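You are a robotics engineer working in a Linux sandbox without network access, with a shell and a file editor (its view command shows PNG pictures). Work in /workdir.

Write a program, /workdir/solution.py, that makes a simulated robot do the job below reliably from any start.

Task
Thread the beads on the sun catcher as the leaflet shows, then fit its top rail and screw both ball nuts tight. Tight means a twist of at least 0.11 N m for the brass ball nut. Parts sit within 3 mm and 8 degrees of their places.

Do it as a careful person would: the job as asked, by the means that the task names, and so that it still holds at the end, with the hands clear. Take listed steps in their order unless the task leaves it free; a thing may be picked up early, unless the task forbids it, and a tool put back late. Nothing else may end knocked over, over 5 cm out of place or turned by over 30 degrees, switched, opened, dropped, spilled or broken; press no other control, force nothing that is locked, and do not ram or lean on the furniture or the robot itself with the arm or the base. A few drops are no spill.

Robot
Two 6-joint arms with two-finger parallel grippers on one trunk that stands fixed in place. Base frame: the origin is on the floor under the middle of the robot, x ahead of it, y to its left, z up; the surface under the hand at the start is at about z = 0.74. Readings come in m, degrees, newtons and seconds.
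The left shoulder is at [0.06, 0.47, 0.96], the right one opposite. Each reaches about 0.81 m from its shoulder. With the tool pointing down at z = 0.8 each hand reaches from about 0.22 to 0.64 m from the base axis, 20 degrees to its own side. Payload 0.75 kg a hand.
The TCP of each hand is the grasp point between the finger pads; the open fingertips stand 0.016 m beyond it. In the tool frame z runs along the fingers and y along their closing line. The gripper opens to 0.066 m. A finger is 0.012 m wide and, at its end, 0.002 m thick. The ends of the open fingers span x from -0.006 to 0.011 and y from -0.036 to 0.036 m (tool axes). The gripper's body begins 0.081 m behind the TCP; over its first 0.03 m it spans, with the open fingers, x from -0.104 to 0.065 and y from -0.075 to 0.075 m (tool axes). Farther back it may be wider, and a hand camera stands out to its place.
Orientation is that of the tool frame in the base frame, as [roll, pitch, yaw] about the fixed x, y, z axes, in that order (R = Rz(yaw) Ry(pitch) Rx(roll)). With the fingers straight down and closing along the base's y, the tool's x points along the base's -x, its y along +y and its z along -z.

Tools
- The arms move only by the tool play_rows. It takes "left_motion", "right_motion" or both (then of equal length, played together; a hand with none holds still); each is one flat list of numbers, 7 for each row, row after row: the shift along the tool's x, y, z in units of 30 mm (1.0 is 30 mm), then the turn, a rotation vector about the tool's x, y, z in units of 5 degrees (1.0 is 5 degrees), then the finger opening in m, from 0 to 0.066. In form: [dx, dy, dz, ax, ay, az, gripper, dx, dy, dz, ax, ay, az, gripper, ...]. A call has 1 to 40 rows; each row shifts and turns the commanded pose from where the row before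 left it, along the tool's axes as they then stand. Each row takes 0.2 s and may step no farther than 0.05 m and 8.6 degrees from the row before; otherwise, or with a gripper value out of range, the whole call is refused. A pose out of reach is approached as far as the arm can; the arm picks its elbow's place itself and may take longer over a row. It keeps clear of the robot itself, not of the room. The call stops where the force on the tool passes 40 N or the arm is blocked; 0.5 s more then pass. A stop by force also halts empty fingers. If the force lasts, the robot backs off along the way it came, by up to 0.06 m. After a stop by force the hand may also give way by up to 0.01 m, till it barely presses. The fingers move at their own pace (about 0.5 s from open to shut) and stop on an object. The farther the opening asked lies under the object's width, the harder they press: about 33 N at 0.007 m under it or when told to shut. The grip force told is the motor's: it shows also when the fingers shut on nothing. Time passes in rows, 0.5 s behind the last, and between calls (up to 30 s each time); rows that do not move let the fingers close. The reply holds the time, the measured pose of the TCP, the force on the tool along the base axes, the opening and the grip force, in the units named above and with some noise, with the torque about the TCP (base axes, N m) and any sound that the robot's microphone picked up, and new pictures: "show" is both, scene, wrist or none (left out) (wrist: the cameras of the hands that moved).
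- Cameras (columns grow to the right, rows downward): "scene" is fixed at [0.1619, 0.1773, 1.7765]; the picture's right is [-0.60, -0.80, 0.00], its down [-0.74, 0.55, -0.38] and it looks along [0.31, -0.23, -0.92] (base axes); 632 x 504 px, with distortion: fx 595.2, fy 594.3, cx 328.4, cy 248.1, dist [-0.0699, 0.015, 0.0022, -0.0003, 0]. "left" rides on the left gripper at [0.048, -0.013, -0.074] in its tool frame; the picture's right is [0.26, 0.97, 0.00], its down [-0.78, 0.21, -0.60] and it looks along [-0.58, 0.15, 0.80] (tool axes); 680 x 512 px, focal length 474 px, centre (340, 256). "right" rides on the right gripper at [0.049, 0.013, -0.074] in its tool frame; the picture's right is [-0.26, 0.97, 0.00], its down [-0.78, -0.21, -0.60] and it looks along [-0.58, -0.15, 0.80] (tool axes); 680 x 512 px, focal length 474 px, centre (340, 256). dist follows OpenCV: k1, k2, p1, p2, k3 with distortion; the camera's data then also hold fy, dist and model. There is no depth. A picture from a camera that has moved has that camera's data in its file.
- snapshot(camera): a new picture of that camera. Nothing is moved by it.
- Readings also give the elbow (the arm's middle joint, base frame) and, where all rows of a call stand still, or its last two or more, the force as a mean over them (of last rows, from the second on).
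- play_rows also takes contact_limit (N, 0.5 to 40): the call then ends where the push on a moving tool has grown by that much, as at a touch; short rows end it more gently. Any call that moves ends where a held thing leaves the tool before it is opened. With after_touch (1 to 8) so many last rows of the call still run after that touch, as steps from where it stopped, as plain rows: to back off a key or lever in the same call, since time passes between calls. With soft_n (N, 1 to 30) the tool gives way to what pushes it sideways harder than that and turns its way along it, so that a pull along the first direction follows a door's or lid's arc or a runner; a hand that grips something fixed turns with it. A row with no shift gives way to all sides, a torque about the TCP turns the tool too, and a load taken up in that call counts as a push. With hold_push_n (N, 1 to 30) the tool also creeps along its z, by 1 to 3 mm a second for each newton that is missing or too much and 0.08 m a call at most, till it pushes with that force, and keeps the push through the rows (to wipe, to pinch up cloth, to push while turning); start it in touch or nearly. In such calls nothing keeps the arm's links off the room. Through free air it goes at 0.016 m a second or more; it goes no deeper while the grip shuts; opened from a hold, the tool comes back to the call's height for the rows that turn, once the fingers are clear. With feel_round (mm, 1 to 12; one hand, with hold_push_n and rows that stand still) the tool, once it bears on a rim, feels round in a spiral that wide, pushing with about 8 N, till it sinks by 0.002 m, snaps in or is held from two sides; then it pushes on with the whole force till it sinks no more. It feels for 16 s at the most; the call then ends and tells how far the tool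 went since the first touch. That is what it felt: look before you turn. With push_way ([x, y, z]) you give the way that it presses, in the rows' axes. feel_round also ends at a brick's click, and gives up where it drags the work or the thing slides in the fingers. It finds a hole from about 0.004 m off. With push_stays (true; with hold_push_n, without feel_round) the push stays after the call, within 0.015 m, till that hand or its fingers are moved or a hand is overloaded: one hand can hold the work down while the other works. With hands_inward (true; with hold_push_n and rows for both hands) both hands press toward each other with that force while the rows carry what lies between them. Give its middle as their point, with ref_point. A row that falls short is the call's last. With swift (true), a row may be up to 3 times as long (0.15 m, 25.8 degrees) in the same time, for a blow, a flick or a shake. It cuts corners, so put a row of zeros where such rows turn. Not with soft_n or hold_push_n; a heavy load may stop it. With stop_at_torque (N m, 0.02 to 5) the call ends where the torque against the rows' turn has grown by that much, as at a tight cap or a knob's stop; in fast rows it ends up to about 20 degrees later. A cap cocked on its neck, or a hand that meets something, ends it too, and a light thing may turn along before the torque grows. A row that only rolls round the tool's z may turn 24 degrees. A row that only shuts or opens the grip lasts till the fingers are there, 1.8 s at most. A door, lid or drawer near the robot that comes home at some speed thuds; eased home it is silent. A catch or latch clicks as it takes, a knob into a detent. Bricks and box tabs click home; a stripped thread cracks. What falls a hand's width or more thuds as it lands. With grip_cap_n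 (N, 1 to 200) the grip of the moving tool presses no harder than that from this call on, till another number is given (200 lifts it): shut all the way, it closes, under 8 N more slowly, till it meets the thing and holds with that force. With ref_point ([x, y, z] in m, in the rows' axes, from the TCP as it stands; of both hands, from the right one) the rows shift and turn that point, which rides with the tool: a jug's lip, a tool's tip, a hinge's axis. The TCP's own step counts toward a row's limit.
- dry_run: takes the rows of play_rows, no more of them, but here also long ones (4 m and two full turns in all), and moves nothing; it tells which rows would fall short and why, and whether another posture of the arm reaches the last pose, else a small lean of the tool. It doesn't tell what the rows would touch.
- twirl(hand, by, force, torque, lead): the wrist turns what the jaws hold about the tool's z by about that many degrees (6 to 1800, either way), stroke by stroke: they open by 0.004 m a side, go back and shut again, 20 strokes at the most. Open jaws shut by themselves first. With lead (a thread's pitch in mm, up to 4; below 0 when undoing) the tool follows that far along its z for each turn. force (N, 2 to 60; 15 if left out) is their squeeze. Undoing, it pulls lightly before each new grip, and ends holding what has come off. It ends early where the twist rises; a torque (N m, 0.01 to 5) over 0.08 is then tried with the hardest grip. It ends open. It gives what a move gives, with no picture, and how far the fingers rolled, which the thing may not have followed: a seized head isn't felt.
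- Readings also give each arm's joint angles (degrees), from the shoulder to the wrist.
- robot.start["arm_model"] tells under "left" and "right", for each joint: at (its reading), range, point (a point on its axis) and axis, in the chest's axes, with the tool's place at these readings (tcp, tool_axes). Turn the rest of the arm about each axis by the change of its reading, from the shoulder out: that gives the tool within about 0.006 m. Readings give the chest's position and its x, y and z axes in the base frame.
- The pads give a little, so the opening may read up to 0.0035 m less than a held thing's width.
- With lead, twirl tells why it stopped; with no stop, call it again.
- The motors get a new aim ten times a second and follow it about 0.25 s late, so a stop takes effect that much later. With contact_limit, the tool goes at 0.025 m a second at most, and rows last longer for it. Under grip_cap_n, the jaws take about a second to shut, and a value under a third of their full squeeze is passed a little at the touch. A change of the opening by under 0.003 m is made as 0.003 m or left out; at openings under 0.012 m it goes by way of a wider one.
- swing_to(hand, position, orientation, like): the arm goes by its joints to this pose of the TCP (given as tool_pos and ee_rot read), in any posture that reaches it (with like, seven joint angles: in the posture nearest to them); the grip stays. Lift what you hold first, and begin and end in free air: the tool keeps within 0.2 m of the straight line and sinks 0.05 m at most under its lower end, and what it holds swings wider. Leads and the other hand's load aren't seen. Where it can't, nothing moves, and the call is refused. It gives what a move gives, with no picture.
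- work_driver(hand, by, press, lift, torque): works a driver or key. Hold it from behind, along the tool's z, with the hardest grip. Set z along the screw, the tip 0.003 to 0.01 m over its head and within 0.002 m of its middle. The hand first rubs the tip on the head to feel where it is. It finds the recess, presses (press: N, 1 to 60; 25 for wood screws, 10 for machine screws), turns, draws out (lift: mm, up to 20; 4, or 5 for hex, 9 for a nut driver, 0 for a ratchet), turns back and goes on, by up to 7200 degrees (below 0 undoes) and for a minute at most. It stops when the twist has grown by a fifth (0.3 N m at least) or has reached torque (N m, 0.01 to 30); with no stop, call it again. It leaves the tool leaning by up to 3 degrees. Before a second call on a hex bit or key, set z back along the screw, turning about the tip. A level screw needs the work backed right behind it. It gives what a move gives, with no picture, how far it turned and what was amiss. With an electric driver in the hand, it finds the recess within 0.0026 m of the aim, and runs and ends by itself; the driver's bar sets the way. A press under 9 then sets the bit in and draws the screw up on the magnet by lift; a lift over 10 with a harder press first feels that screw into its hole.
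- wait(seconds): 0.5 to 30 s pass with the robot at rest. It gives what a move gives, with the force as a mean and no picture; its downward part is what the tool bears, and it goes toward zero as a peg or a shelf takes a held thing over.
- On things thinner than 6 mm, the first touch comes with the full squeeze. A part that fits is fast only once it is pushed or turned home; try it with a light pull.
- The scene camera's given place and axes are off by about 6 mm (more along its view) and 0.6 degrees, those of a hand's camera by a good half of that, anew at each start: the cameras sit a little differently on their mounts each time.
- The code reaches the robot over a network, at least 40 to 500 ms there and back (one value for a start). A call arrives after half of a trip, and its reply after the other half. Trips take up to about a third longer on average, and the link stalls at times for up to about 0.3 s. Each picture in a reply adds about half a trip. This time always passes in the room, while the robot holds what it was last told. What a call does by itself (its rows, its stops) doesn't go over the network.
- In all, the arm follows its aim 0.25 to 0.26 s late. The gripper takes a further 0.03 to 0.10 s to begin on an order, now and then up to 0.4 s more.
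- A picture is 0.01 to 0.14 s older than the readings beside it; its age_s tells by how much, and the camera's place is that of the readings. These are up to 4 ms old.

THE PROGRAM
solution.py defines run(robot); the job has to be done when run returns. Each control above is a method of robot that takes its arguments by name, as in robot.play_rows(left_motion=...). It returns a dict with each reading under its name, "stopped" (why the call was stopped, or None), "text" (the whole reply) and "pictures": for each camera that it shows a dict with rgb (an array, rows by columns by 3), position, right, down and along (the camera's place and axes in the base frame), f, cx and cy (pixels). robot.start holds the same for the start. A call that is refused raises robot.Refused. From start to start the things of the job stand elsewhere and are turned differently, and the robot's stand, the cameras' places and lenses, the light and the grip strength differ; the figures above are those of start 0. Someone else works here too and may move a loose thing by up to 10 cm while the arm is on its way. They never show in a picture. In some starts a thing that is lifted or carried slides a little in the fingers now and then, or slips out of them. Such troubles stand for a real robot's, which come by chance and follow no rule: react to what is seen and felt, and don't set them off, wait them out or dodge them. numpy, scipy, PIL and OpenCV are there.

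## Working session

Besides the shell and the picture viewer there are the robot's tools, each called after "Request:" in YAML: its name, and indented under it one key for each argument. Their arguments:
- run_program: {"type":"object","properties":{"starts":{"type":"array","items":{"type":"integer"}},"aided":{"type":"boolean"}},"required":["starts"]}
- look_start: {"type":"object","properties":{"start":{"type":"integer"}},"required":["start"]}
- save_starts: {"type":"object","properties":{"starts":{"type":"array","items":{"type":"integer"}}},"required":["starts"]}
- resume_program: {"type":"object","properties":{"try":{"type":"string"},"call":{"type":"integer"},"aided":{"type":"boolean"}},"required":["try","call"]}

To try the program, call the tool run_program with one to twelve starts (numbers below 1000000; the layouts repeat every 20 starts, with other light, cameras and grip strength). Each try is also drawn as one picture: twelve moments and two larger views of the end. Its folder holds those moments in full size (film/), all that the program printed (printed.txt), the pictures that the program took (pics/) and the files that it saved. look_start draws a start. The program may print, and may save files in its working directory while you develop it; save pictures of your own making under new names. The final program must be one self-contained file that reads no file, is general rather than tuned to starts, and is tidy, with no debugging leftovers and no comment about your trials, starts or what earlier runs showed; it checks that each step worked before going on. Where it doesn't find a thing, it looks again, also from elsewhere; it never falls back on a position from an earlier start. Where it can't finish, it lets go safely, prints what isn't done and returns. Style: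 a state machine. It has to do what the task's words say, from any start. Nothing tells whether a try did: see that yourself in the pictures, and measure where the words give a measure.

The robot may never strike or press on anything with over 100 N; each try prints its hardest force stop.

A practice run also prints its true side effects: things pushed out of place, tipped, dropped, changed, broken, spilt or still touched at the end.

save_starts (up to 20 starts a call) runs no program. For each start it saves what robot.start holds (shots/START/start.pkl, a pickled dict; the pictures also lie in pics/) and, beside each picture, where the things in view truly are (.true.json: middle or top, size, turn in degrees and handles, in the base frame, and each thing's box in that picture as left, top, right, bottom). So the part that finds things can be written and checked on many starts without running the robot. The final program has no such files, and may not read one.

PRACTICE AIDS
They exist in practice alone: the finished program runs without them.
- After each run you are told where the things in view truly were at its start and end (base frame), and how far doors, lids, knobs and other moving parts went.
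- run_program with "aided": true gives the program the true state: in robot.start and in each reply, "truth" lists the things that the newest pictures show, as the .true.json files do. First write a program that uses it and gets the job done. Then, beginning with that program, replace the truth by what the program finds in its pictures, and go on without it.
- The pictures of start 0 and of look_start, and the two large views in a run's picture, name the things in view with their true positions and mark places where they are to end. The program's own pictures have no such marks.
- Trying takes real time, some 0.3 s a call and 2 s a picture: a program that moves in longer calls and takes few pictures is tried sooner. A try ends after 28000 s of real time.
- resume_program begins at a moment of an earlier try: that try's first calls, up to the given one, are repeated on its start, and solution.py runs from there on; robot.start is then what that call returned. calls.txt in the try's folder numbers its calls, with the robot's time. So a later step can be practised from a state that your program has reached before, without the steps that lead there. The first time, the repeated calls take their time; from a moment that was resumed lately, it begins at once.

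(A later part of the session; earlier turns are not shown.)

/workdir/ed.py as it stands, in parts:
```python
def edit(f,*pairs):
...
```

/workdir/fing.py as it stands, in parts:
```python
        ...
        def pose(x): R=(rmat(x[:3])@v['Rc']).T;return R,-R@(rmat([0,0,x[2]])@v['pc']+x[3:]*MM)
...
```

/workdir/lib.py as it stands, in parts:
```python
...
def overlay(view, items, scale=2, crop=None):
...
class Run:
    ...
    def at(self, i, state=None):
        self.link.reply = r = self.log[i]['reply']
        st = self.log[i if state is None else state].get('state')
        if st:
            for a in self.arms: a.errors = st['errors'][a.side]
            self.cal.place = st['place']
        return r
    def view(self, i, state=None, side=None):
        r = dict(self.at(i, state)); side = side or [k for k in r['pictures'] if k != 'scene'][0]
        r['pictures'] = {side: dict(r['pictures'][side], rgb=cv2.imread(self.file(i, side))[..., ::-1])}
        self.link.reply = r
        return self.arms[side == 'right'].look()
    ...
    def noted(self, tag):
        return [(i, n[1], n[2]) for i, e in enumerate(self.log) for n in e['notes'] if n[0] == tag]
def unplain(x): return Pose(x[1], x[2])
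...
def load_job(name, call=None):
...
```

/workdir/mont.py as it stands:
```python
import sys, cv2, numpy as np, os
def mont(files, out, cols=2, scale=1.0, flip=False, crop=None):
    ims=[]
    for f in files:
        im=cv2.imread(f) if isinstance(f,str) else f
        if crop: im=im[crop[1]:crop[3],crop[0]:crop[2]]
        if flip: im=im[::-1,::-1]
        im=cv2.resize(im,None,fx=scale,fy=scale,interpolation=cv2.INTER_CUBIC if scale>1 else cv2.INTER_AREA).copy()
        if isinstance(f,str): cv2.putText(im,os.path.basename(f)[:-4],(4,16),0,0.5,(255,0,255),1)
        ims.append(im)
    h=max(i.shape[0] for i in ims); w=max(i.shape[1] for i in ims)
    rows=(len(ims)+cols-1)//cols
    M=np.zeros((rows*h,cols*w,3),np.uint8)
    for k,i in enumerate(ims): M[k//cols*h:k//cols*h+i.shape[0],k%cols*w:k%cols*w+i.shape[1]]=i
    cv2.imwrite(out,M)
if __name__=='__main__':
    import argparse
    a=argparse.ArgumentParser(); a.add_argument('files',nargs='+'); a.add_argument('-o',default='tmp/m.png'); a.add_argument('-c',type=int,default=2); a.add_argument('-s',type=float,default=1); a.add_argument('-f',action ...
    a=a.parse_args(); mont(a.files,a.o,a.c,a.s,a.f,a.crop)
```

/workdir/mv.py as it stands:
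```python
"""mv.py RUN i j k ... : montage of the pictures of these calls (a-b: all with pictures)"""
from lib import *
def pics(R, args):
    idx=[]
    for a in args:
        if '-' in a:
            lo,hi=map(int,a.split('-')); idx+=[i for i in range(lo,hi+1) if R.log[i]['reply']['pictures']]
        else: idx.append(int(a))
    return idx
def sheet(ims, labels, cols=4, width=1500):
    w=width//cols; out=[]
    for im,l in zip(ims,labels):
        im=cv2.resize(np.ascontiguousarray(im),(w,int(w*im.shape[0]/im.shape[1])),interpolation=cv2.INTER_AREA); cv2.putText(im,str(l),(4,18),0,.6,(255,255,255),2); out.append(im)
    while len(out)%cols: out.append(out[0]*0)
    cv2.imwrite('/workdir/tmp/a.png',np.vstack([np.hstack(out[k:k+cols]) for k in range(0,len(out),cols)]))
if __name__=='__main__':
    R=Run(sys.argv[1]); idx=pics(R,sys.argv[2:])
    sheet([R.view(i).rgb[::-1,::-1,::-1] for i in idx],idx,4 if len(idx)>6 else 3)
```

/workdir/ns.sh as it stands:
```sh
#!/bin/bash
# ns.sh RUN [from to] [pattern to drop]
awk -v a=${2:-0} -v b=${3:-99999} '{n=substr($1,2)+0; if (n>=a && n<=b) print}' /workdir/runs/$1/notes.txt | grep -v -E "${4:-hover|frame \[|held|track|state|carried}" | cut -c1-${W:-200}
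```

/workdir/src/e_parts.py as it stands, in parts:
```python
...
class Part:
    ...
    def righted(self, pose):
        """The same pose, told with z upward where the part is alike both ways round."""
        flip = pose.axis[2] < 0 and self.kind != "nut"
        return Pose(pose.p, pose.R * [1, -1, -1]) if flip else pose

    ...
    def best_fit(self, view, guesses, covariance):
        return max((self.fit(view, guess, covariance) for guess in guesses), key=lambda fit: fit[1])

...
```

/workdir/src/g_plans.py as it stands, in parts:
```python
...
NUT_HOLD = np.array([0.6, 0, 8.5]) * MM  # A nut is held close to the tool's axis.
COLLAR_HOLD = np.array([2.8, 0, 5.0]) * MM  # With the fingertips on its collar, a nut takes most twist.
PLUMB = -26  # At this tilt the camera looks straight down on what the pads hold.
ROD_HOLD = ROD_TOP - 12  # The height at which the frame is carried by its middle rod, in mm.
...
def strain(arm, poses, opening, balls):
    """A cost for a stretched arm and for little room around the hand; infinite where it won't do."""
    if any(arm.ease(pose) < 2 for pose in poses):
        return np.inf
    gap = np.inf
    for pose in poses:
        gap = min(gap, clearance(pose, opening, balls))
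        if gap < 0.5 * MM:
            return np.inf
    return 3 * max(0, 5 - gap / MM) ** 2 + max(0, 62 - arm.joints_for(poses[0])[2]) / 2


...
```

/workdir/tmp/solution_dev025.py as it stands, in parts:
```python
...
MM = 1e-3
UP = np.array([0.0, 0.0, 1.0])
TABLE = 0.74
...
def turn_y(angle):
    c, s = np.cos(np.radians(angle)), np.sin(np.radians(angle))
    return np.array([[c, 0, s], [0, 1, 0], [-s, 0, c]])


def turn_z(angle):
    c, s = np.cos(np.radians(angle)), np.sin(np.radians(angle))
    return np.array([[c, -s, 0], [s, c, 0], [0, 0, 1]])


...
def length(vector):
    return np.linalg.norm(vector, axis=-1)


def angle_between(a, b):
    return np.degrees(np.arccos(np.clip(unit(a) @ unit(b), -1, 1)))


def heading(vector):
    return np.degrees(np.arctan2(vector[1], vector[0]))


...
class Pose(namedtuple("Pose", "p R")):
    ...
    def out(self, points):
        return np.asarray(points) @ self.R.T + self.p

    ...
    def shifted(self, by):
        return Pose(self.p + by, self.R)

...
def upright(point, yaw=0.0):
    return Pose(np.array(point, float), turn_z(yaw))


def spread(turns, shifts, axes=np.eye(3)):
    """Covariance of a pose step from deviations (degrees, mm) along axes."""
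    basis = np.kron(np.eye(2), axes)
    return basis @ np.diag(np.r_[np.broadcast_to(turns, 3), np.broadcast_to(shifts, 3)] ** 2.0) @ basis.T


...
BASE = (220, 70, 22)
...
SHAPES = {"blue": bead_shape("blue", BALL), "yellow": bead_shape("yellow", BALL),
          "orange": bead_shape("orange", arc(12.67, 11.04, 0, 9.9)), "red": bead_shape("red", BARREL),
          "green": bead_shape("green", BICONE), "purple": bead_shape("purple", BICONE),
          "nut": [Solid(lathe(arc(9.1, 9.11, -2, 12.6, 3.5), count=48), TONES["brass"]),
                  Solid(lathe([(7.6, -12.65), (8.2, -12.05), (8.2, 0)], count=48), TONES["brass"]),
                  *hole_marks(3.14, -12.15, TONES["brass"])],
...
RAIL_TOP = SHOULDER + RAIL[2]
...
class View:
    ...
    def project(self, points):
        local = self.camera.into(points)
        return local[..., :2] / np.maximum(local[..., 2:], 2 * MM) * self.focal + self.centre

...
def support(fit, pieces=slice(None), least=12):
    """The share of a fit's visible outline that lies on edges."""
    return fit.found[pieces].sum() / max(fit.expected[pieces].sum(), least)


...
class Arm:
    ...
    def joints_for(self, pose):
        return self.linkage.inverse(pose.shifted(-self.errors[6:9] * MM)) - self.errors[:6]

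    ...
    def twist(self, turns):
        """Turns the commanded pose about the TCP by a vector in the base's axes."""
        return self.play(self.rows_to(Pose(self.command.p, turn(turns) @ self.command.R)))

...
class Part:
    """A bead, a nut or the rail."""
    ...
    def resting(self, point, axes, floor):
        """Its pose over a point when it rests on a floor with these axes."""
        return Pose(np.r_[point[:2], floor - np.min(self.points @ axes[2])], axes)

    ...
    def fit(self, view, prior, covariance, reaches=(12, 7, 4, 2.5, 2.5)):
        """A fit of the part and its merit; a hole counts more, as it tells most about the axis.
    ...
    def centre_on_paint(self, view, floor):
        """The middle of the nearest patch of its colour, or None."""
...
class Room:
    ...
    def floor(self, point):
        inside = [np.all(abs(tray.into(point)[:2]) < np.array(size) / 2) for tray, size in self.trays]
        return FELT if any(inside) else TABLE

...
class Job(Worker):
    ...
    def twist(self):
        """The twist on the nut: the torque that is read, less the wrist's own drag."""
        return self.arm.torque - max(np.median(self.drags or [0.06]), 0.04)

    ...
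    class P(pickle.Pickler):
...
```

View /workdir/tmp/a.png

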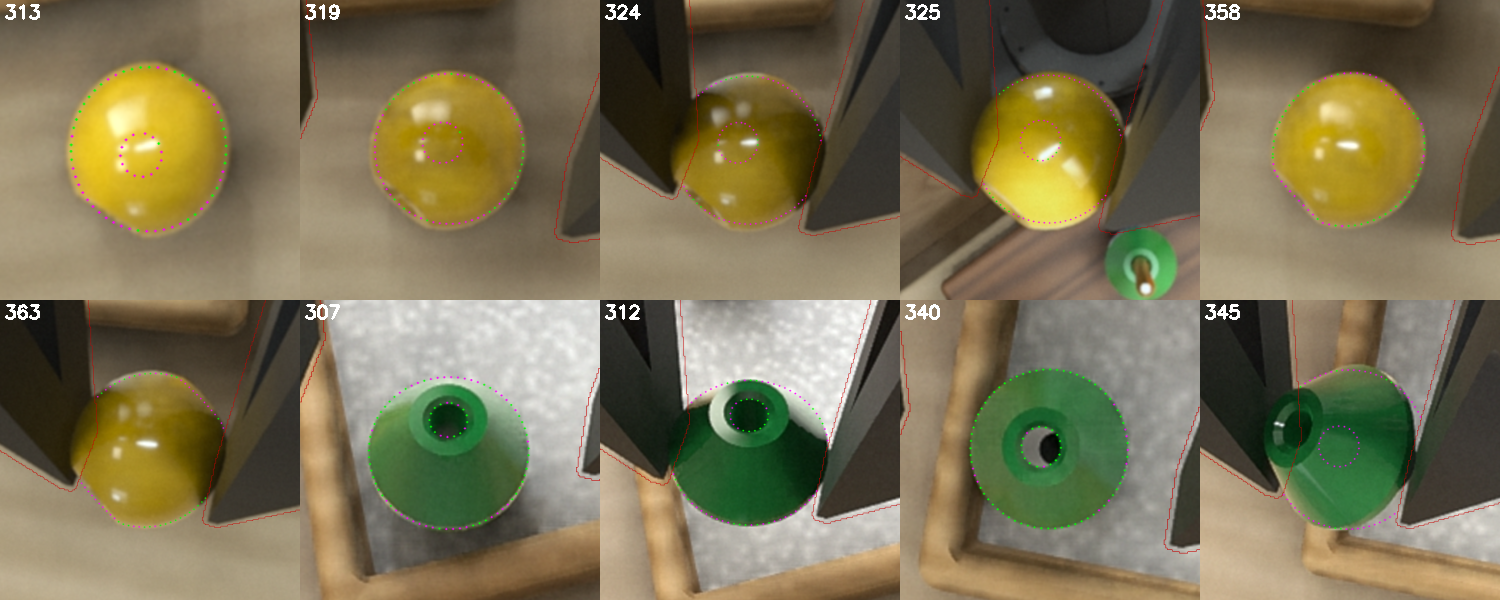

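```bash
cd /workdir && cat src/e_parts.py; cat t24.py; sed -n 95,232p src/c_vision.py
```

```text
# ------------------------------------------------------------------- parts

def balls_along(a, b, radius):
    """Balls (x, y, z, radius) that cover a stick from a to b."""
    count = int(length(np.subtract(b, a)) / max(radius, 3 * MM)) + 2
    return np.c_[np.linspace(a, b, count), np.full(count, radius)]


def placed(balls, pose):
    return np.c_[pose.out(balls[:, :3]), balls[:, 3]]


def frame_balls(rods=RODS):
    sticks = ([((-99, y, 11), (99, y, 11), 13) for y in (-24, 0, 24)]
              + [((x, 0, 22), (x, 0, ROD_TOP - 2), 2) for x in rods]
              + [((x, 0, 22), (x, 0, STUD_TOP - 4), 5) for x in POSTS])
    return np.vstack([balls_along(np.array(a) * MM, np.array(b) * MM, r * MM) for a, b, r in sticks])


class Part:
    """A bead, a nut or the rail."""

    def __init__(self, kind, pose):
        self.kind, self.pose, self.shape = kind, pose, SHAPES[kind]
        self.points = np.vstack([solid.points for solid in self.shape if not solid.mark])
        self.holes = np.array([solid.mark for solid in self.shape])
        self.width = 2 * self.points[:, 1].max()

    def __str__(self):
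        return self.kind if self.kind in ("nut", "rail") else f"{self.kind} bead"

    def width_across(self, azimuth):
        """Its width for fingers that close at right angles to an azimuth."""
        return np.ptp(self.points @ self.pose.R.T @ turn_z(azimuth)[:, 1])

    @property
    def balls(self):
        if self.kind == "rail":
            return np.vstack([balls_along([-0.097, y, 0], [0.097, y, 0], 5.5 * MM) for y in (-6 * MM, 6 * MM)])
        if self.kind == "nut":
            return np.array([[0, 0, 3.5, 9.1], [0, 0, -6, 9.1]]) * MM
        return np.array([[0, 0, 0, self.width / 2]])

    @property
    def cover(self):
        """The part where it is, as a coarse solid that only hides other outlines."""
        points = self.points if self.kind == "rail" else self.points[::5]
        return Solid(self.pose.out(points * 1.04), (0, 0, 0), trust=np.inf)

    @property
    def stands(self):
        return angle_between(self.pose.axis, UP) < 20

    def resting(self, point, axes, floor):
        """Its pose over a point when it rests on a floor with these axes."""
        return Pose(np.r_[point[:2], floor - np.min(self.points @ axes[2])], axes)

    def righted(self, pose):
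        """The same pose, told with z upward where the part is alike both ways round."""
        flip = pose.axis[2] < 0 and self.kind != "nut"
        return Pose(pose.p, pose.R * [1, -1, -1]) if flip else pose

    def fit(self, view, prior, covariance, reaches=(12, 7, 4, 2.5, 2.5)):
        """A fit of the part and its merit; a hole counts more, as it tells most about the axis.

        A small part that looks a little larger than expected is not taken to be nearer.
        """
        doubt = np.r_[0, 0, 0, prior.p - view.camera.p] / MM * (0.003 if self.kind == "rail" else 0.025)
        wider = covariance + np.outer(doubt, doubt)
        fit = fit_shape(view, self.shape, prior, wider, reaches, gap=3.0)
        pose = prior.nudged(covariance @ np.linalg.solve(wider, prior.step_to(fit.pose)))
        return fit._replace(pose=pose), (1.5 * fit.found - 0.5 * fit.expected) @ (1 + self.holes)

    def best_fit(self, view, guesses, covariance):
        return max((self.fit(view, guess, covariance) for guess in guesses), key=lambda fit: fit[1])

    def centre_on_paint(self, view, floor):
        """The middle of the nearest patch of its colour, or None."""
        x, y = self.pose.p[:2]
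        plan = Plan([view], floor + 11 * MM, MM, (x - 0.035, x + 0.035), (y - 0.035, y + 0.035))
        density = plan.density("gold" if self.kind in ("nut", "yellow") else self.kind)
        nearness = np.exp(-0.5 * (length(plan.grid - self.pose.p) / 0.02) ** 2)
        best = np.unravel_index(np.argmax(density * nearness), density.shape)
        return plan.grid[best] if density[best] > 0.2 else None

    def locate(self, view, floor):
        """Finds the part near its last place, however it lies on the floor; returns whether it is there."""
        if self.kind == "rail":
            axes = turn_z(heading(self.pose.R[:, 0]))
            guesses = [self.resting(self.pose.p + axes @ [x * MM, y * MM, 0], axes, floor)
                       for x in (-5, 0, 5) for y in (-4, 0, 4)]
            self.pose = self.best_fit(view, guesses, spread((1, 1, 3), (4, 4, 1)))[0].pose
            return self.track(view, floor)
        middle = self.centre_on_paint(view, floor)
        if middle is None:
            return self.track(view, floor)
        leans, yaws = ((93, 166), range(0, 360, 20)) if self.kind == "nut" else ((56, 90, 124), range(0, 180, 30))
        lies = [np.eye(3), turn_y(180), self.pose.R] + [turn_z(yaw) @ turn_y(lean) for lean in leans for yaw in yaws]
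        guesses = [self.resting(middle, axes, floor) for axes in lies]
        ring = [turn_z(yaw) @ [MM, 0, 0] for yaw in range(0, 360, 60)]
        likely = [self.resting(self.pose.p, self.pose.R, floor)] + [guesses[0].shifted(3 * way) for way in ring]
        fit, _ = self.best_fit(view, guesses + likely, spread(10, (4, 4, 1)))
        if support(fit) < 0.6:
            around = [guess.shifted(6 * way) for guess in guesses for way in ring]
            fit, _ = self.best_fit(view, [fit.pose] + around, spread(10, (4, 4, 1)))
        self.pose = fit.pose
        return self.track(view, floor)

    def track(self, view, floor):
        """Refines the pose of a part on the floor; returns whether it is still there."""
        axes, turns = self.pose.R, 6
        if angle_between(self.righted(self.pose).axis, UP) < 14:
            axes, turns = turn_z(heading(axes[:, 0])), (0.3, 0.3, 2)
        prior = self.resting(self.pose.p, axes, floor)
        fit, _ = self.fit(view, prior, spread(turns, (2, 2, 0.7)), (8, 5, 3, 2.5))
        self.pose = self.righted(fit.pose)
        note("track", str(self), self.pose.p / MM, round(angle_between(self.pose.axis, UP)), fit.found, fit.expected, pose=self.pose, kind=self.kind)  # DEV
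        return support(fit, least=60) > 0.35
"""re-run locate/track on logged views: t24 RUN i j k"""
from mv import *
import lib
ims=[];labels=[]
for arg in sys.argv[1:]:
    if 'start' in arg: R=Run(arg); T={i:d for i,w,d in R.noted('track')}; continue
    i=int(arg); v=R.view(i); d=T[i]; P=unplain(d['pose']); floor=TABLE if P.p[2]-Part(d['kind'],P).resting(P.p,P.R,TABLE).p[2]<.0025 else FELT
    part=Part(d['kind'],upright(np.r_[P.p[:2]+.003,.753])); got=[]
    lib.note=lambda tag,*w,**k: got.append(w)
    ok=part.locate(v,floor); P=part.pose; print(i,ok,*got[-1])
    px=v.project(P.p); r=int(474*.022/length(P.p-v.camera.p))
    ims.append(cv2.resize(np.ascontiguousarray(overlay(v,[(part.shape,P)],3,(px,r))),(250,250),interpolation=cv2.INTER_AREA)); labels.append(i)
sheet(ims,labels,6,1500)
        run = np.r_[0, np.cumsum(spans)]
        marks = np.arange(gap / 2, run[-1], gap)
        k = np.searchsorted(run, marks) - 1
        share = (marks - run[k]) / spans[k]
        a, b = corners[k], following[k]
        deep = share * depth[a] / (share * depth[a] + (1 - share) * depth[b])
        spots = points[a] + (points[b] - points[a]) * deep[:, None]
        rows = np.c_[spots, pixels[a] + sides[k] * share[:, None], normals[k], np.full(len(k), index)]
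        parts.append(rows[spots[:, 2] > solid.trust])
    rows = np.vstack(parts) if parts else np.zeros((0, 8))
    rows = rows[view.shows(rows[:, 3:5])]
    flat = np.array([solid.mark for solid in shape])
    for index, (normals, offsets, nearest) in hulls.items():
        outside = np.max(rows[:, 3:5] @ normals.T - offsets, axis=1) > 2.5
        in_front = view.camera.into(pose.out(rows[:, :3]))[:, 2] < nearest
        rows = rows[outside | in_front | (rows[:, 7] == index) | flat[rows[:, 7].astype(int)]]
    return Outline(rows[:, :3], rows[:, 3:5], rows[:, 5:7], rows[:, 7].astype(int))


def find_edges(view, shape, outline, reach):
    """The best edge within reach pixels of each sample, and its weight."""
    steps = np.arange(-reach - 3, reach + 3.01, 0.5)
    along = outline.normals[:, ::-1] * [-1, 1]
    line = outline.pixels[:, None] + outline.normals[:, None] * steps[:, None]
    colours = sum(view.sample(view.image, line + along[:, None] * side) for side in (-1.2, 0, 1.2)) / 3
    tones = np.array([solid.tone for solid in shape])[outline.piece]
    kernel = np.array([[0.35, 0.8, 1, 0.7, 0, -0.7, -1, -0.8, -0.35]]) / 2.85
    fall = cv2.filter2D(np.einsum("nsc,nc->ns", colours, tones), -1, kernel)[:, 5:-5]
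    steps = steps[5:-5]
    best = np.argmax(fall[:, 1:-1] * np.exp(-0.5 * (steps[1:-1] / reach) ** 2), axis=1) + 1
    before, peak, after = (fall[np.arange(len(best)), best + k] for k in (-1, 0, 1))
    offset = steps[best] + 0.25 * np.clip((before - after) / np.minimum(before - 2 * peak + after, -1e-6), -1, 1)
    edges = outline.pixels + outline.normals * offset[:, None]
    good = (peak >= before) & (peak >= after) & (peak > 8) & view.shows(edges)
    return edges, good * np.clip(peak / 30, 0, 1)


def fit_shape(view, shape, prior, covariance, reaches, start=None, gap=4.0):
    """Fits a shape's pose to the edges in a view, given a prior pose and its covariance.

    found and expected count, per piece, the samples that met an edge and those in view.
    A seventh unknown lets all edges lie a little outside or inside the outline.
    """
    stiffness = np.zeros((7, 7))
    stiffness[:6, :6], stiffness[6, 6] = np.linalg.inv(covariance), 1 / 0.3 ** 2
    step = np.r_[prior.step_to(start) if start else np.zeros(6), 0.0]
    for reach in reaches:
        outline = outline_of(view, shape, prior.nudged(step[:6]), gap)
        if not len(outline.piece):
            return Fit(prior, np.zeros((6, 6)), *np.zeros((2, len(shape))))
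        edges, weights = find_edges(view, shape, outline, reach)
        for round_ in range(4):
            pose = prior.nudged(step[:6])
            scale = max(0.7, reach / (1.5 + 1.3 * round_))
            points = pose.out(outline.points)
            local = view.camera.into(points)
            miss = np.sum((view.project(points) - edges) * outline.normals, axis=1) + step[6]
            slope = np.c_[outline.normals, -np.sum(outline.normals * local[:, :2], axis=1) / local[:, 2]]
            slope = slope * (view.focal / local[:, 2:]) @ view.camera.R.T
            rates = np.c_[np.radians(np.cross(points - pose.p, slope)), slope * MM, np.ones(len(miss))]
            weight = weights / (1 + (miss / scale) ** 2) ** 2 / (1.5 * scale) ** 2
            info = rates.T @ (rates * weight[:, None])
            step -= np.linalg.solve(info + stiffness, rates.T @ (weight * miss) + stiffness @ step)
    info = info[:6, :6] - np.outer(info[:6, 6], info[6, :6]) / (info[6, 6] + stiffness[6, 6])
    found = np.bincount(outline.piece, (weights > 0) & (abs(miss) < 1.3), len(shape))
    return Fit(prior.nudged(step[:6]), info, found, np.bincount(outline.piece, minlength=len(shape)))


def support(fit, pieces=slice(None), least=12):
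    """The share of a fit's visible outline that lies on edges."""
    return fit.found[pieces].sum() / max(fit.expected[pieces].sum(), least)


def level_grid(x_range, y_range, z, cell):
    x, y = np.meshgrid(np.arange(*x_range, cell), np.arange(*y_range, cell), indexing="ij")
    return np.stack([x, y, np.full_like(x, z)], axis=-1)


def box_kernel(size, yaw, cell, extent):
    """A picture of a rectangle of this size, turned by yaw, with soft edges."""
    n = int(extent / cell)
    offsets = level_grid((-n, n + 1), (-n, n + 1), 0.0, 1.0) * cell @ turn_z(yaw)
    depth = np.min(np.array(size) / 2 - abs(offsets[..., :2]), axis=-1)
    return np.clip(depth / cell + 0.5, 0, 1).astype(np.float32)


class Plan:
    """What some views show at one height, as seen from above. Colours are told in shares of the table's."""

    # Lowest and highest hue, least saturation and least brightness.
    PAINTS = {"red": (-14, 13, 0.33, 0.45), "orange": (17, 31, 0.62, 0.62), "gold": (35, 58, 0.52, 0.3),
              "green": (90, 160, 0.25, 0.15), "blue": (200, 245, 0.3, 0.15), "purple": (255, 305, 0.22, 0.15)}

    def __init__(self, views, z, cell=2 * MM, x_range=(0.14, 0.78), y_range=(-0.66, 0.52)):
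        self.cell, self.grid = cell, level_grid(x_range, y_range, z, cell)
        pixels = [view.project(self.grid) for view in views]
        self.shown = np.array([view.shows(at) for view, at in zip(views, pixels)])
        self.seen = self.shown.any(axis=0)
        colours = np.float32([view.sample(cv2.GaussianBlur(view.image, (0, 0), 1.0), at) / view.table_colour()
                              for view, at in zip(views, pixels)])
        self.r, self.g, self.b = np.moveaxis(colours, -1, 0)
        hsv = [cv2.cvtColor(layer * np.float32([0.8, 0.7, 0.55]), cv2.COLOR_RGB2HSV) for layer in colours]
        hue, self.saturation, self.value = np.moveaxis(hsv, -1, 0)
        self.hue = (hue + 30) % 360 - 30

    def share(self, masks):
        """For each cell, the share of the views that show it in which it is masked."""
        return np.float32((masks & self.shown).sum(axis=0) / np.maximum(self.shown.sum(axis=0), 1))

    @property
    def walnut(self):
        r, g, b = self.r, self.g, self.b
        return (g < 0.76) & (r > 1.07 * g) & (r < 1.7 * g) & (b > 0.7 * g) & (r > 0.2)

    def painted(self, paint):
        low, high, saturation, value = self.PAINTS[paint]
        return self.shown & (self.hue > low) & (self.hue < high) & (self.saturation > saturation) & (self.value > value)

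    def density(self, paint):
        """How much of a bead-sized patch around each cell has this paint."""
        return cv2.GaussianBlur(self.share(self.painted(paint)), (0, 0), 6 * MM / self.cell)

    def boxes(self, masks, size, yaws, rim, count=1, least=0.55):
        """The likeliest poses of a rectangle that the masks fill, with none of them in a rim around it."""
        evidence = (2 * self.share(masks) - 1) * self.seen
        extent = length(np.add(size, 2 * rim)) / 2
        scores = []
        for yaw in yaws:
            inner = box_kernel(size, yaw, self.cell, extent)
            band = box_kernel(np.add(size, 2 * rim), yaw, self.cell, extent) - inner
            scores.append(cv2.filter2D(evidence, -1, inner / inner.sum() - 0.6 * band / band.sum(),
                                       borderType=cv2.BORDER_CONSTANT))
        scores, poses = np.array(scores), []
        while len(poses) < count and scores.max() > least:
            k, i, j = np.unravel_index(np.argmax(scores), scores.shape)
            poses.append(upright(self.grid[i, j], yaws[k]))
            scores[:, length(self.grid - self.grid[i, j]) < 0.06] = 0
        return poses
```

```bash
cd /workdir && W=260 ./ns.sh 025_start4 312 320 "hover|frame \[|carried|stroke N";  W=260 ./ns.sh 025_start4 352 360 "hover|frame \[|carried|stroke N"; python - <<'E'
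from lib import *
R=Run('025_start4')
seen=None
for i,e in enumerate(R.log[:420]):
    for x in e['reply'].get('truth') or []:
        if 'yellow' in x['name'] and x['centre'][1]>0.1 and x['centre'][2]<0.77:
            s=(x['centre'],x['tilt'])
            if abs(x['centre'][1]-0.15)<0.06 and s!=seen: print(i,s); seen=s
E
```

```text
[312 575s] state fetch 312
[313 579s] track yellow bead [361.73 150.33 749.95] 0 [38.  0.  3.  0.  0.] [78  0 21  0  0]
[313 579s] mounting 22.974 [(-16.653, -25, 0.035), (-229.194, -25, 0.035)]
[314 584s] track yellow bead [361.61 150.5  749.94] 0 [48.  0.  2.  0.  0.] [79  0 21  0  0]
[319 591s] track yellow bead [361.68 150.2  749.98] 0 [52.  0.  0.  0.  0.] [97  0 26  0  0]
[352 670s] state fetch 352
[353 674s] track yellow bead [364.38 149.95 749.92] 0 [42.  0.  1.  0.  0.] [78  0 21  0  0]
[353 674s] mounting 23.551 [(-6.437, -30, 0.035), (90.832, -30, 0.035)]
[354 678s] track yellow bead [364.41 149.64 750.53] 89 [54.  0.  0.  0.  0.] [80  0  0  0  0]
[358 684s] track yellow bead [364.11 149.55 750.58] 84 [57.  0.  0.  0.  0.] [96  0  0  0  0]
0 ([0.36, 0.151, 0.75], 76)
323 ([0.359, 0.152, 0.75], 77)
327 ([0.364, 0.149, 0.769], 77)
328 ([0.364, 0.15, 0.764], 77)
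329 ([0.364, 0.15, 0.759], 77)
330 ([0.363, 0.151, 0.753], 77)
331 ([0.363, 0.15, 0.75], 77)
332 ([0.363, 0.15, 0.75], 76)
362 ([0.363, 0.149, 0.75], 77)
365 ([0.364, 0.148, 0.768], 77)
366 ([0.364, 0.148, 0.763], 77)
367 ([0.363, 0.149, 0.756], 77)
368 ([0.363, 0.149, 0.751], 77)
369 ([0.363, 0.149, 0.75], 77)
370 ([0.362, 0.149, 0.75], 76)
400 ([0.364, 0.149, 0.752], 84)
401 ([0.362, 0.146, 0.767], 84)
```

```bash
cd /workdir && cat > tmp/q.py <<'E'
from mv import *
R=Run('025_start4'); T={i:d for i,w,d in R.noted('track')}
ims=[];labels=[]
for i in (313,353):
    v=R.view(i); P=unplain(T[i]['pose']); part=Part('yellow',upright(np.r_[P.p[:2]+.003,.753]))
    middle=part.centre_on_paint(v,TABLE); print(middle, v.camera.p, length(v.camera.p-P.p))
    lies=[np.eye(3)]+[turn_z(yaw)@turn_y(lean) for lean in (56,90,124) for yaw in range(0,180,30)]
    fits=[(part.fit(v,part.resting(middle,a,TABLE),spread(10,(4,4,1))),a) for a in lies]
    fits.sort(key=lambda f:-f[0][1])
    for (f,m),a in fits[:5]:
        print(round(m),f.found,f.expected,f.pose.p*1000,round(angle_between(f.pose.axis,UP)),round(heading(f.pose.axis)),'from',round(angle_between(a[:,2],UP)))
        px=v.project(P.p); r=int(474*.02/length(P.p-v.camera.p))
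        ims.append(cv2.resize(np.ascontiguousarray(overlay(v,[(part.shape,f.pose)],3,(px,r))),(300,300),interpolation=cv2.INTER_AREA)); labels.append(i)
sheet(ims,labels,5,1500)
E
rm -f tmp/a.png; PYTHONPATH=. python tmp/q.py
```

```text
Traceback (most recent call last):
  File "/workdir/tmp/q.py", line 1, in <module>
    from mv import *
  File "/workdir/mv.py", line 2, in <module>
    from lib import *
  File "/workdir/lib.py", line 2, in <module>
    for _f in sorted(glob.glob('/workdir/src/[a-z]_*.py')): exec(compile(open(_f).read(), _f, 'exec'))
                                                            ~~~~^^^^^^^^^^^^^^^^^^^^^^^^^^^^^^^^^^^^^^
  File "/workdir/src/a_geometry.py", line 14, in <module>
    import cv2
ModuleNotFoundError: No module named 'cv2'
```

View /workdir/tmp/a.png

```text
The path /workdir/tmp/a.png does not exist. Please provide a valid path.
```

```bash
cd /workdir && rm -f tmp/a.png; python - < tmp/q.py
```

```text
[0.36 0.15 0.75] [0.37 0.13 0.9 ] 0.1493187534604864
34 [49.  0.  0.  0.  0.] [79  0  0  0  0] [361.77 150.32 750.53] 92 146 from 90
28 [53.  1.  0.  0.  0.] [79 15  0  0  0] [361.73 150.29 750.74] 53 145 from 56
28 [55.  0.  0.  0.  0.] [78  0  0 16  0] [361.66 150.33 750.78] 128 144 from 124
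24 [44.  0.  6.  0.  0.] [78  0 21  0  0] [361.71 150.33 750.01] 5 119 from 0
24 [53.  0.  0.  0.  0.] [79  0  0 16  0] [361.68 150.33 750.8 ] 123 127 from 124
[0.37 0.15 0.75] [0.39 0.13 0.89] 0.14719849874731722
38 [52.  0.  0.  0.  0.] [80  0  0  0  0] [364.66 149.76 750.54] 87 146 from 90
22 [41.  0.  0.  0.  0.] [79  0  0  0  0] [364.47 149.81 750.48] 92 127 from 90
22 [52.  0.  0.  0.  0.] [79  0  0 17  0] [364.54 149.8  750.77] 125 127 from 124
18 [46.  0.  3.  0.  0.] [78  0 21  0  0] [364.39 149.94 749.96] 4 96 from 0
13 [35.  0.  0.  0.  0.] [79  0  0  0  0] [364.52 149.71 750.55] 91 61 from 90
```

View /workdir/tmp/a.png

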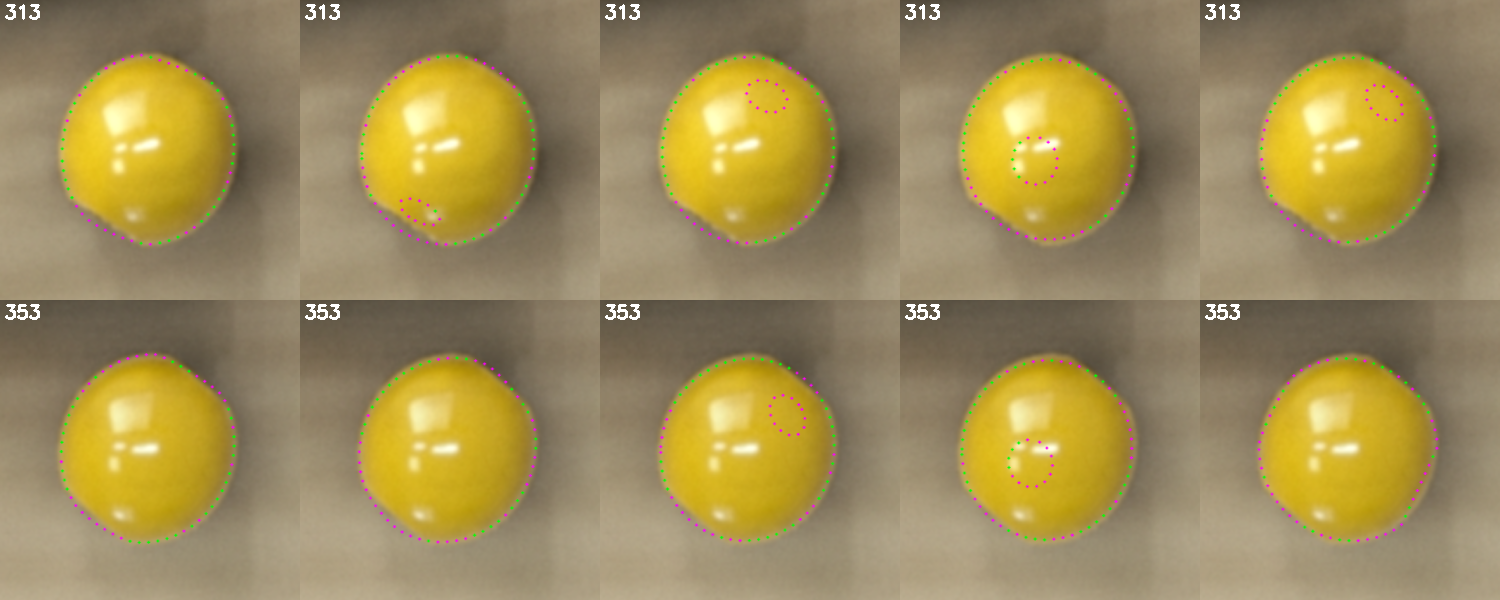

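```bash
cd /workdir && python - <<'E'
from lib import *
rows=[]
for name in ['023_start0','023_start5','023_start1','023_start2']+['025_start%d'%k for k in (1,2,3,4,6,7)]:
    R=Run(name)
    for i,w,d in R.noted('track'):
        if d['kind'] in('rail','nut'): continue
        P=unplain(d['pose']); t=[x for x in R.log[i]['reply'].get('truth') or [] if d['kind'] in x['name'] and length(np.array(x['centre'])-P.p)<0.015]
        if not t: continue
        h=np.array([s.mark for s in SHAPES[d['kind']]]); f,e=np.array(w[3]),np.array(w[4])
        rows.append((name,i,d['kind'],w[2],t[0]['tilt'],f[h].sum(),e[h].sum(),f[~h].sum()/max(e[~h].sum(),1)))
    del R
st=[r for r in rows if min(r[4],180-r[4])<15]
s=np.array([r[5]/max(r[6],1) for r in st]); print(len(st),np.percentile(s,[0,1,3,5,10,25,50]))
for r in st:
    if r[5]<0.5*r[6] or r[3]>14: print(r)
print('lying')
for r in rows:
    if r not in st: print(r)
E
```

```text
Traceback (most recent call last):
  File "<stdin>", line 10, in <module>
IndexError: boolean index did not match indexed array along axis 0; size of axis is 6 but size of corresponding boolean axis is 7
```

```bash
cd /workdir && python - <<'E'
from lib import *
rows=[]
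for name in ['023_start0','023_start5','023_start1','023_start2']+['025_start%d'%k for k in (1,2,3,4,6,7)]:
    R=Run(name)
    for i,w,d in R.noted('track'):
        if d['kind'] in('rail','nut'): continue
        P=unplain(d['pose']); t=[x for x in R.log[i]['reply'].get('truth') or [] if d['kind'] in x['name'] and length(np.array(x['centre'])-P.p)<0.015]
        if not t: continue
        f,e=np.array(w[3]),np.array(w[4]); h=np.arange(len(f))>=len(f)-4
        rows.append((name,i,d['kind'],w[2],t[0]['tilt'],int(f[h].sum()),int(e[h].sum()),round(float(f[~h].sum()/max(e[~h].sum(),1)),2)))
    del R
st=[r for r in rows if min(r[4],180-r[4])<15]
s=np.array([r[5]/max(r[6],1) for r in st]); print(len(st),np.percentile(s,[0,1,3,5,10,25,50]))
for r in st:
    if r[5]<0.5*r[6] or r[3]>14: print(r)
print('lying')
for r in rows:
    if r not in st: print(r)
E
```

```text
359 [0.2  0.36 0.42 0.48 0.56 0.67 0.77]
('023_start5', 192, 'yellow', 0, 0, 8, 21, 0.68)
('023_start2', 80, 'green', 0, 0, 12, 25, 0.88)
('023_start2', 610, 'red', 0, 0, 8, 20, 0.73)
('025_start1', 335, 'yellow', 0, 0, 9, 21, 0.66)
('025_start1', 365, 'yellow', 0, 0, 10, 21, 0.91)
('025_start1', 433, 'red', 0, 0, 11, 25, 0.43)
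('025_start1', 520, 'purple', 0, 0, 8, 21, 0.81)
('025_start2', 374, 'green', 0, 0, 9, 19, 0.86)
('025_start2', 444, 'orange', 0, 0, 9, 24, 0.77)
('025_start3', 75, 'green', 0, 0, 10, 21, 0.86)
('025_start3', 176, 'yellow', 0, 0, 11, 27, 0.59)
('025_start3', 231, 'green', 0, 0, 8, 22, 0.84)
('025_start3', 291, 'orange', 0, 0, 4, 20, 0.79)
('025_start3', 295, 'orange', 0, 0, 12, 25, 0.69)
('025_start4', 168, 'green', 0, 0, 10, 21, 0.88)
('025_start4', 232, 'green', 0, 0, 9, 26, 0.91)
('025_start4', 488, 'red', 0, 0, 9, 25, 0.39)
('025_start4', 628, 'purple', 0, 0, 7, 21, 0.86)
('025_start6', 352, 'red', 0, 0, 9, 24, 0.53)
('025_start7', 187, 'green', 0, 1, 11, 25, 0.96)
lying
('023_start1', 268, 'green', 56, 57, 11, 15, 0.57)
('023_start1', 269, 'green', 56, 57, 0, 0, 0.61)
('023_start1', 275, 'green', 57, 57, 0, 0, 0.34)
('023_start1', 295, 'green', 56, 57, 10, 15, 0.6)
('023_start1', 296, 'green', 63, 57, 0, 0, 0.32)
('023_start1', 316, 'green', 57, 57, 8, 15, 0.59)
('023_start1', 317, 'green', 55, 57, 0, 0, 0.3)
('023_start1', 374, 'green', 57, 57, 9, 15, 0.61)
('023_start1', 375, 'green', 59, 57, 0, 0, 0.18)
('023_start1', 395, 'green', 57, 57, 9, 15, 0.64)
('023_start1', 396, 'green', 56, 57, 0, 0, 0.62)
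('023_start1', 400, 'green', 58, 57, 0, 0, 0.37)
('023_start1', 420, 'green', 57, 57, 8, 14, 0.52)
('023_start1', 421, 'green', 64, 57, 0, 0, 0.27)
('023_start1', 441, 'green', 55, 57, 9, 15, 0.5)
('023_start1', 442, 'green', 55, 57, 0, 0, 0.31)
('023_start1', 462, 'green', 56, 57, 9, 15, 0.64)
('023_start1', 463, 'green', 56, 57, 0, 0, 0.34)
('023_start2', 572, 'purple', 15, 16, 14, 18, 0.65)
('023_start2', 579, 'purple', 17, 16, 8, 24, 0.74)
('023_start2', 636, 'purple', 57, 57, 11, 14, 0.62)
('023_start2', 637, 'purple', 57, 57, 15, 18, 0.49)
('023_start2', 643, 'purple', 58, 57, 15, 23, 0.49)
('023_start2', 656, 'purple', 58, 57, 13, 15, 0.53)
('023_start2', 657, 'purple', 58, 57, 12, 15, 0.45)
('023_start2', 663, 'purple', 57, 57, 8, 17, 0.54)
('025_start1', 255, 'green', 60, 57, 10, 14, 0.56)
('025_start1', 256, 'green', 57, 57, 0, 0, 0.4)
('025_start1', 260, 'green', 55, 57, 0, 0, 0.57)
('025_start2', 527, 'yellow', 71, 71, 12, 14, 0.68)
('025_start2', 529, 'yellow', 72, 71, 14, 20, 0.59)
('025_start2', 537, 'yellow', 71, 71, 28, 29, 0.5)
('025_start2', 539, 'yellow', 72, 71, 30, 30, 0.56)
('025_start2', 764, 'purple', 15, 16, 17, 19, 0.54)
('025_start2', 768, 'purple', 17, 16, 12, 24, 0.81)
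('025_start2', 834, 'purple', 15, 17, 13, 18, 0.59)
('025_start2', 838, 'purple', 18, 17, 8, 24, 0.77)
('025_start2', 870, 'purple', 56, 57, 6, 14, 0.47)
('025_start2', 871, 'purple', 55, 57, 14, 18, 0.47)
('025_start2', 876, 'purple', 55, 57, 12, 25, 0.46)
('025_start4', 313, 'yellow', 0, 76, 3, 21, 0.49)
('025_start4', 314, 'yellow', 0, 76, 2, 21, 0.61)
('025_start4', 319, 'yellow', 0, 76, 0, 26, 0.54)
('025_start4', 353, 'yellow', 0, 76, 1, 21, 0.54)
('025_start4', 354, 'yellow', 89, 76, 0, 0, 0.68)
('025_start4', 358, 'yellow', 84, 76, 0, 0, 0.59)
('025_start4', 390, 'yellow', 76, 76, 0, 0, 0.84)
('025_start4', 396, 'yellow', 76, 76, 0, 0, 0.81)
('025_start4', 409, 'yellow', 76, 76, 0, 0, 0.88)
('025_start4', 410, 'yellow', 76, 76, 0, 0, 0.81)
('025_start4', 414, 'yellow', 76, 76, 0, 0, 0.67)
```

```bash
cd /workdir && python - <<'E'
from lib import *
for k in (1,2,3,4,6,7):
    R,job,st=load_job('025_start%d'%k,120); f=job.room.frame
    print(k,job.room.near_edge,f.p,heading(f.R[:,0]),'margin',1000*(f.p[0]-abs(f.R[0,:2])@BASE[:2]*MM/2-job.room.near_edge))
    del R,job
E
ls runs/025_start4 runs/025_start4/film | head -40
```

```text
1 0.2500000000000001 [ 0.38 -0.05  0.74] 143.3526774994263 margin 23.612710820744564
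2 0.2600000000000001 [ 0.32 -0.12  0.74] 91.37695011059122 margin 24.431967971205893
3 0.19600000000000006 [ 0.27 -0.08  0.74] 93.90295829241941 margin 29.711887753195942
4 0.2500000000000001 [ 0.29 -0.1   0.74] -90.10943474468776 margin 8.563977596567296
6 0.30400000000000016 [ 0.42 -0.05  0.74] -36.470484474731336 margin 11.154008908127011
7 0.19400000000000006 [ 0.35 -0.06  0.74] -26.92563947276329 margin 39.680653372092756
runs/025_start4:
calls.txt
ckpt.pkl
film
film.png
log.pkl
notes.txt
pics
printed.txt
solution.py

runs/025_start4/film:
00_0s.png
01_51s.png
02_112s.png
03_180s.png
04_285s.png
05_458s.png
06_718s.png
07_885s.png
08_1096s.png
09_1350s.png
10_1754s.png
11_2107s.png
```

```bash
cd /workdir && python - <<'E'
from lib import *
for k in (3,4,6,7,1):
    R=Run('025_start%d'%k); a=R.arms[1]; out=[]
    for i,w,d in R.noted('nut'):
        if 'wind_back' not in R.log[i]['stack'] or 'roll' not in R.log[i]['stack']: continue
        R.at(i); t=a.tool
        tips=t.out(np.array([[x,y,15.8] for x in(-1.3,8.6) for y in(-23,23)])*MM)[:,2].min()
        out.append((angle_between(t.axis,-UP),(tips-TABLE)/MM-RAIL_TOP,w[0][2]))
    o=np.array(out); print(k,'lean',np.round(o[::3,0],1)[:40]); print('   tips',np.round(o[o[:,2]<1,1],1)[:50])
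    del R
E
```

```text
3 lean [0.2 0.4 0.7 0.9 0.4 0.8 0.7 0.5 0.6 0.6]
   tips [7.1 7.5 4.4 4.  1.9 7.5 7.  6.7 4.4 2. ]
4 lean [0.2 0.1 0.3 0.7 0.2 0.5 0.5 0.5 0.3 0.7 0.7 0.9 0.7 0.1 0.1 0.2]
   tips [ 6.3  6.1  6.3  4.   3.   1.1  0.8  0.9  1.1  1.4  1.7  1.4  0.8  0.9  6.3  6.1  5.8  4.7  1.9 -0.5  7.6  4.9  3.4  3.7  0.5  0.4  1. ]
6 lean [0.8 0.8 1.1 0.6 0.7 1.1 1.1 0.6 0.6 0.9 1.  1.1 1.1 1.2 0.3 0.4 0.8 0.8 0.8]
   tips [ 6.3  3.4  5.8  7.2  2.2  4.1  5.2  0.4  2.4  8.3  4.   6.1  4.6  4.1  4.4 -1.5  7.  -1.2  7.9  3.7  2.9  2.8  2.8 -0.9  5.7 -1.3  6.3  4.8 -0.9  7.8  4.4  4.1  2.7  1.3]
7 lean [0.2 1.  0.7 1.  1.4 1.4 2.  0.6 0.6 0.7 0.6 0.7 0.7 0.9]
   tips [ 7.1  7.1  3.3  3.5 -0.6  0.   0.2  1.   7.2  7.8  5.8  5.6  3.3 -0.7  0.4  2.   2.3  2.5 -1.1 -0.2  0.7]
1 lean [0.2 0.6 0.7 0.9 0.6 0.8 1.1 1.1 1.2 0.7 0.8 1.  1.1 1.2 2.1 1.1 1.8 1.7 1.4 0.5 0.4 1.  0.9 1.2 1.3 1.1 1.4 1.2 1.5 1.5 2.1 1.9 2.3 2.1 2.5 2.3 2.7 2.4 2.8 0.2]
   tips [ 9.2  6.6  6.   2.4  5.3  4.3  2.2  0.6  4.   0.3  3.3  0.1 -0.9  3.5  3.2  3.2  1.   1.9  1.6  6.8  7.   2.4 -0.2  2.   1.9  4.2  4.1  2.4  1.4  0.4  1.6  2.1 -4.   5.3 -1.2  5.2 -0.8 -0.1  0.7
  4.2  0.8 -0.6 -2.3  5.6  2.3  3.7  1.3  6.3  6.4  1. ]
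```

```bash
cd /workdir && rm -rf tmp/src_025 && cp -r src tmp/src_025 && cat > tmp/e.py <<'E'
import sys; sys.path.insert(0,'/workdir')
from ed import edit
edit('src/g_plans.py',
 ('''COLLAR_HOLD = np.array([2.8, 0, 5.0]) * MM  # With the fingertips on its collar, a nut takes most twist.
''','''TURN_HOLD = np.array([0.0, 0, 8.5]) * MM  # Turned right on that axis, it doesn't drag the frame along.
COLLAR_HOLD = np.array([2.8, 0, 5.0]) * MM  # With the fingertips on its collar's flats, a nut takes most twist.
'''),
 ('''    if any(arm.ease(pose) < 2 for pose in poses):
        return np.inf
    gap = np.inf
''','''    ease = gap = np.inf
    for pose in poses:
        ease = min(ease, arm.ease(pose))
        if ease < 2:
            return np.inf
'''),
 ('''    return 3 * max(0, 5 - gap / MM) ** 2 + max(0, 62 - arm.joints_for(poses[0])[2]) / 2
''','''    return 3 * max(0, 5 - gap / MM) ** 2 + max(0, 8 - ease) ** 2 + max(0, 62 - arm.joints_for(poses[0])[2]) / 2
'''))
edit('src/e_parts.py',
 (('''        fit, _ = self.best_fit(view, guesses + likely''','''        self.pose = self.righted(fit.pose)
'''),'''        fits = [self.fit(view, guess, spread(10, (4, 4, 1))) for guess in guesses + likely]
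        if support(best_of(fits)[0]) < 0.6:
            fits += [self.fit(view, guess.shifted(6 * way), spread(10, (4, 4, 1))) for guess in guesses for way in ring]
        least = best_of(fits)[1] - 20
        self.pose = best_of(self.settle(view, fit.pose, floor) for fit, merit in fits if merit > least)[0].pose
        return self.track(view, floor)

    def settle(self, view, pose, floor):
        """A fit and its merit from the nearest pose in which the part can rest on the floor."""
        axes, turns = pose.R, 6
        if angle_between(self.righted(pose).axis, UP) < 14:
            axes, turns = turn_z(heading(axes[:, 0])), (0.3, 0.3, 2)
        return self.fit(view, self.resting(pose.p, axes, floor), spread(turns, (2, 2, 0.7)), (8, 5, 3, 2.5))

    def track(self, view, floor):
        """Refines the pose of a part on the floor; returns whether it is still there."""
        fit, _ = self.settle(view, self.pose, floor)
        self.pose = self.righted(fit.pose)
'''),
 ('''        return max((self.fit(view, guess, covariance) for guess in guesses), key=lambda fit: fit[1])
''','''        return best_of(self.fit(view, guess, covariance) for guess in guesses)
'''),
 ('''class Part:
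''','''def best_of(fits):
    """The best of some (fit, merit) pairs."""
    return max(fits, key=lambda pair: pair[1])


class Part:
'''))
E
python tmp/e.py; cat ed.py; sed -n 95,130p src/e_parts.py
```

```text
def edit(f,*pairs):
    f='/workdir/src/'+f if '/' not in f else f
    s=open(f).read()
    for a,b in pairs:
        if isinstance(a,tuple):
            i=s.index(a[0]); j=s.index(a[1],i) if a[1] else len(s); s=s[:i]+b+s[j:]
        else:
            assert a in s,(f,a); s=s.replace(a,b)
    open(f,'w').write(s)
        if self.kind == "rail":
            axes = turn_z(heading(self.pose.R[:, 0]))
            guesses = [self.resting(self.pose.p + axes @ [x * MM, y * MM, 0], axes, floor)
                       for x in (-5, 0, 5) for y in (-4, 0, 4)]
            self.pose = self.best_fit(view, guesses, spread((1, 1, 3), (4, 4, 1)))[0].pose
            return self.track(view, floor)
        middle = self.centre_on_paint(view, floor)
        if middle is None:
            return self.track(view, floor)
        leans, yaws = ((93, 166), range(0, 360, 20)) if self.kind == "nut" else ((56, 90, 124), range(0, 180, 30))
        lies = [np.eye(3), turn_y(180), self.pose.R] + [turn_z(yaw) @ turn_y(lean) for lean in leans for yaw in yaws]
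        guesses = [self.resting(middle, axes, floor) for axes in lies]
        ring = [turn_z(yaw) @ [MM, 0, 0] for yaw in range(0, 360, 60)]
        likely = [self.resting(self.pose.p, self.pose.R, floor)] + [guesses[0].shifted(3 * way) for way in ring]
        fits = [self.fit(view, guess, spread(10, (4, 4, 1))) for guess in guesses + likely]
        if support(best_of(fits)[0]) < 0.6:
            fits += [self.fit(view, guess.shifted(6 * way), spread(10, (4, 4, 1))) for guess in guesses for way in ring]
        least = best_of(fits)[1] - 20
        self.pose = best_of(self.settle(view, fit.pose, floor) for fit, merit in fits if merit > least)[0].pose
        return self.track(view, floor)

    def settle(self, view, pose, floor):
        """A fit and its merit from the nearest pose in which the part can rest on the floor."""
        axes, turns = pose.R, 6
        if angle_between(self.righted(pose).axis, UP) < 14:
            axes, turns = turn_z(heading(axes[:, 0])), (0.3, 0.3, 2)
        return self.fit(view, self.resting(pose.p, axes, floor), spread(turns, (2, 2, 0.7)), (8, 5, 3, 2.5))

    def track(self, view, floor):
        """Refines the pose of a part on the floor; returns whether it is still there."""
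        fit, _ = self.settle(view, self.pose, floor)
        self.pose = self.righted(fit.pose)
        self.pose = self.righted(fit.pose)
        note("track", str(self), self.pose.p / MM, round(angle_between(self.pose.axis, UP)), fit.found, fit.expected, pose=self.pose, kind=self.kind)  # DEV
        return support(fit, least=60) > 0.35
```

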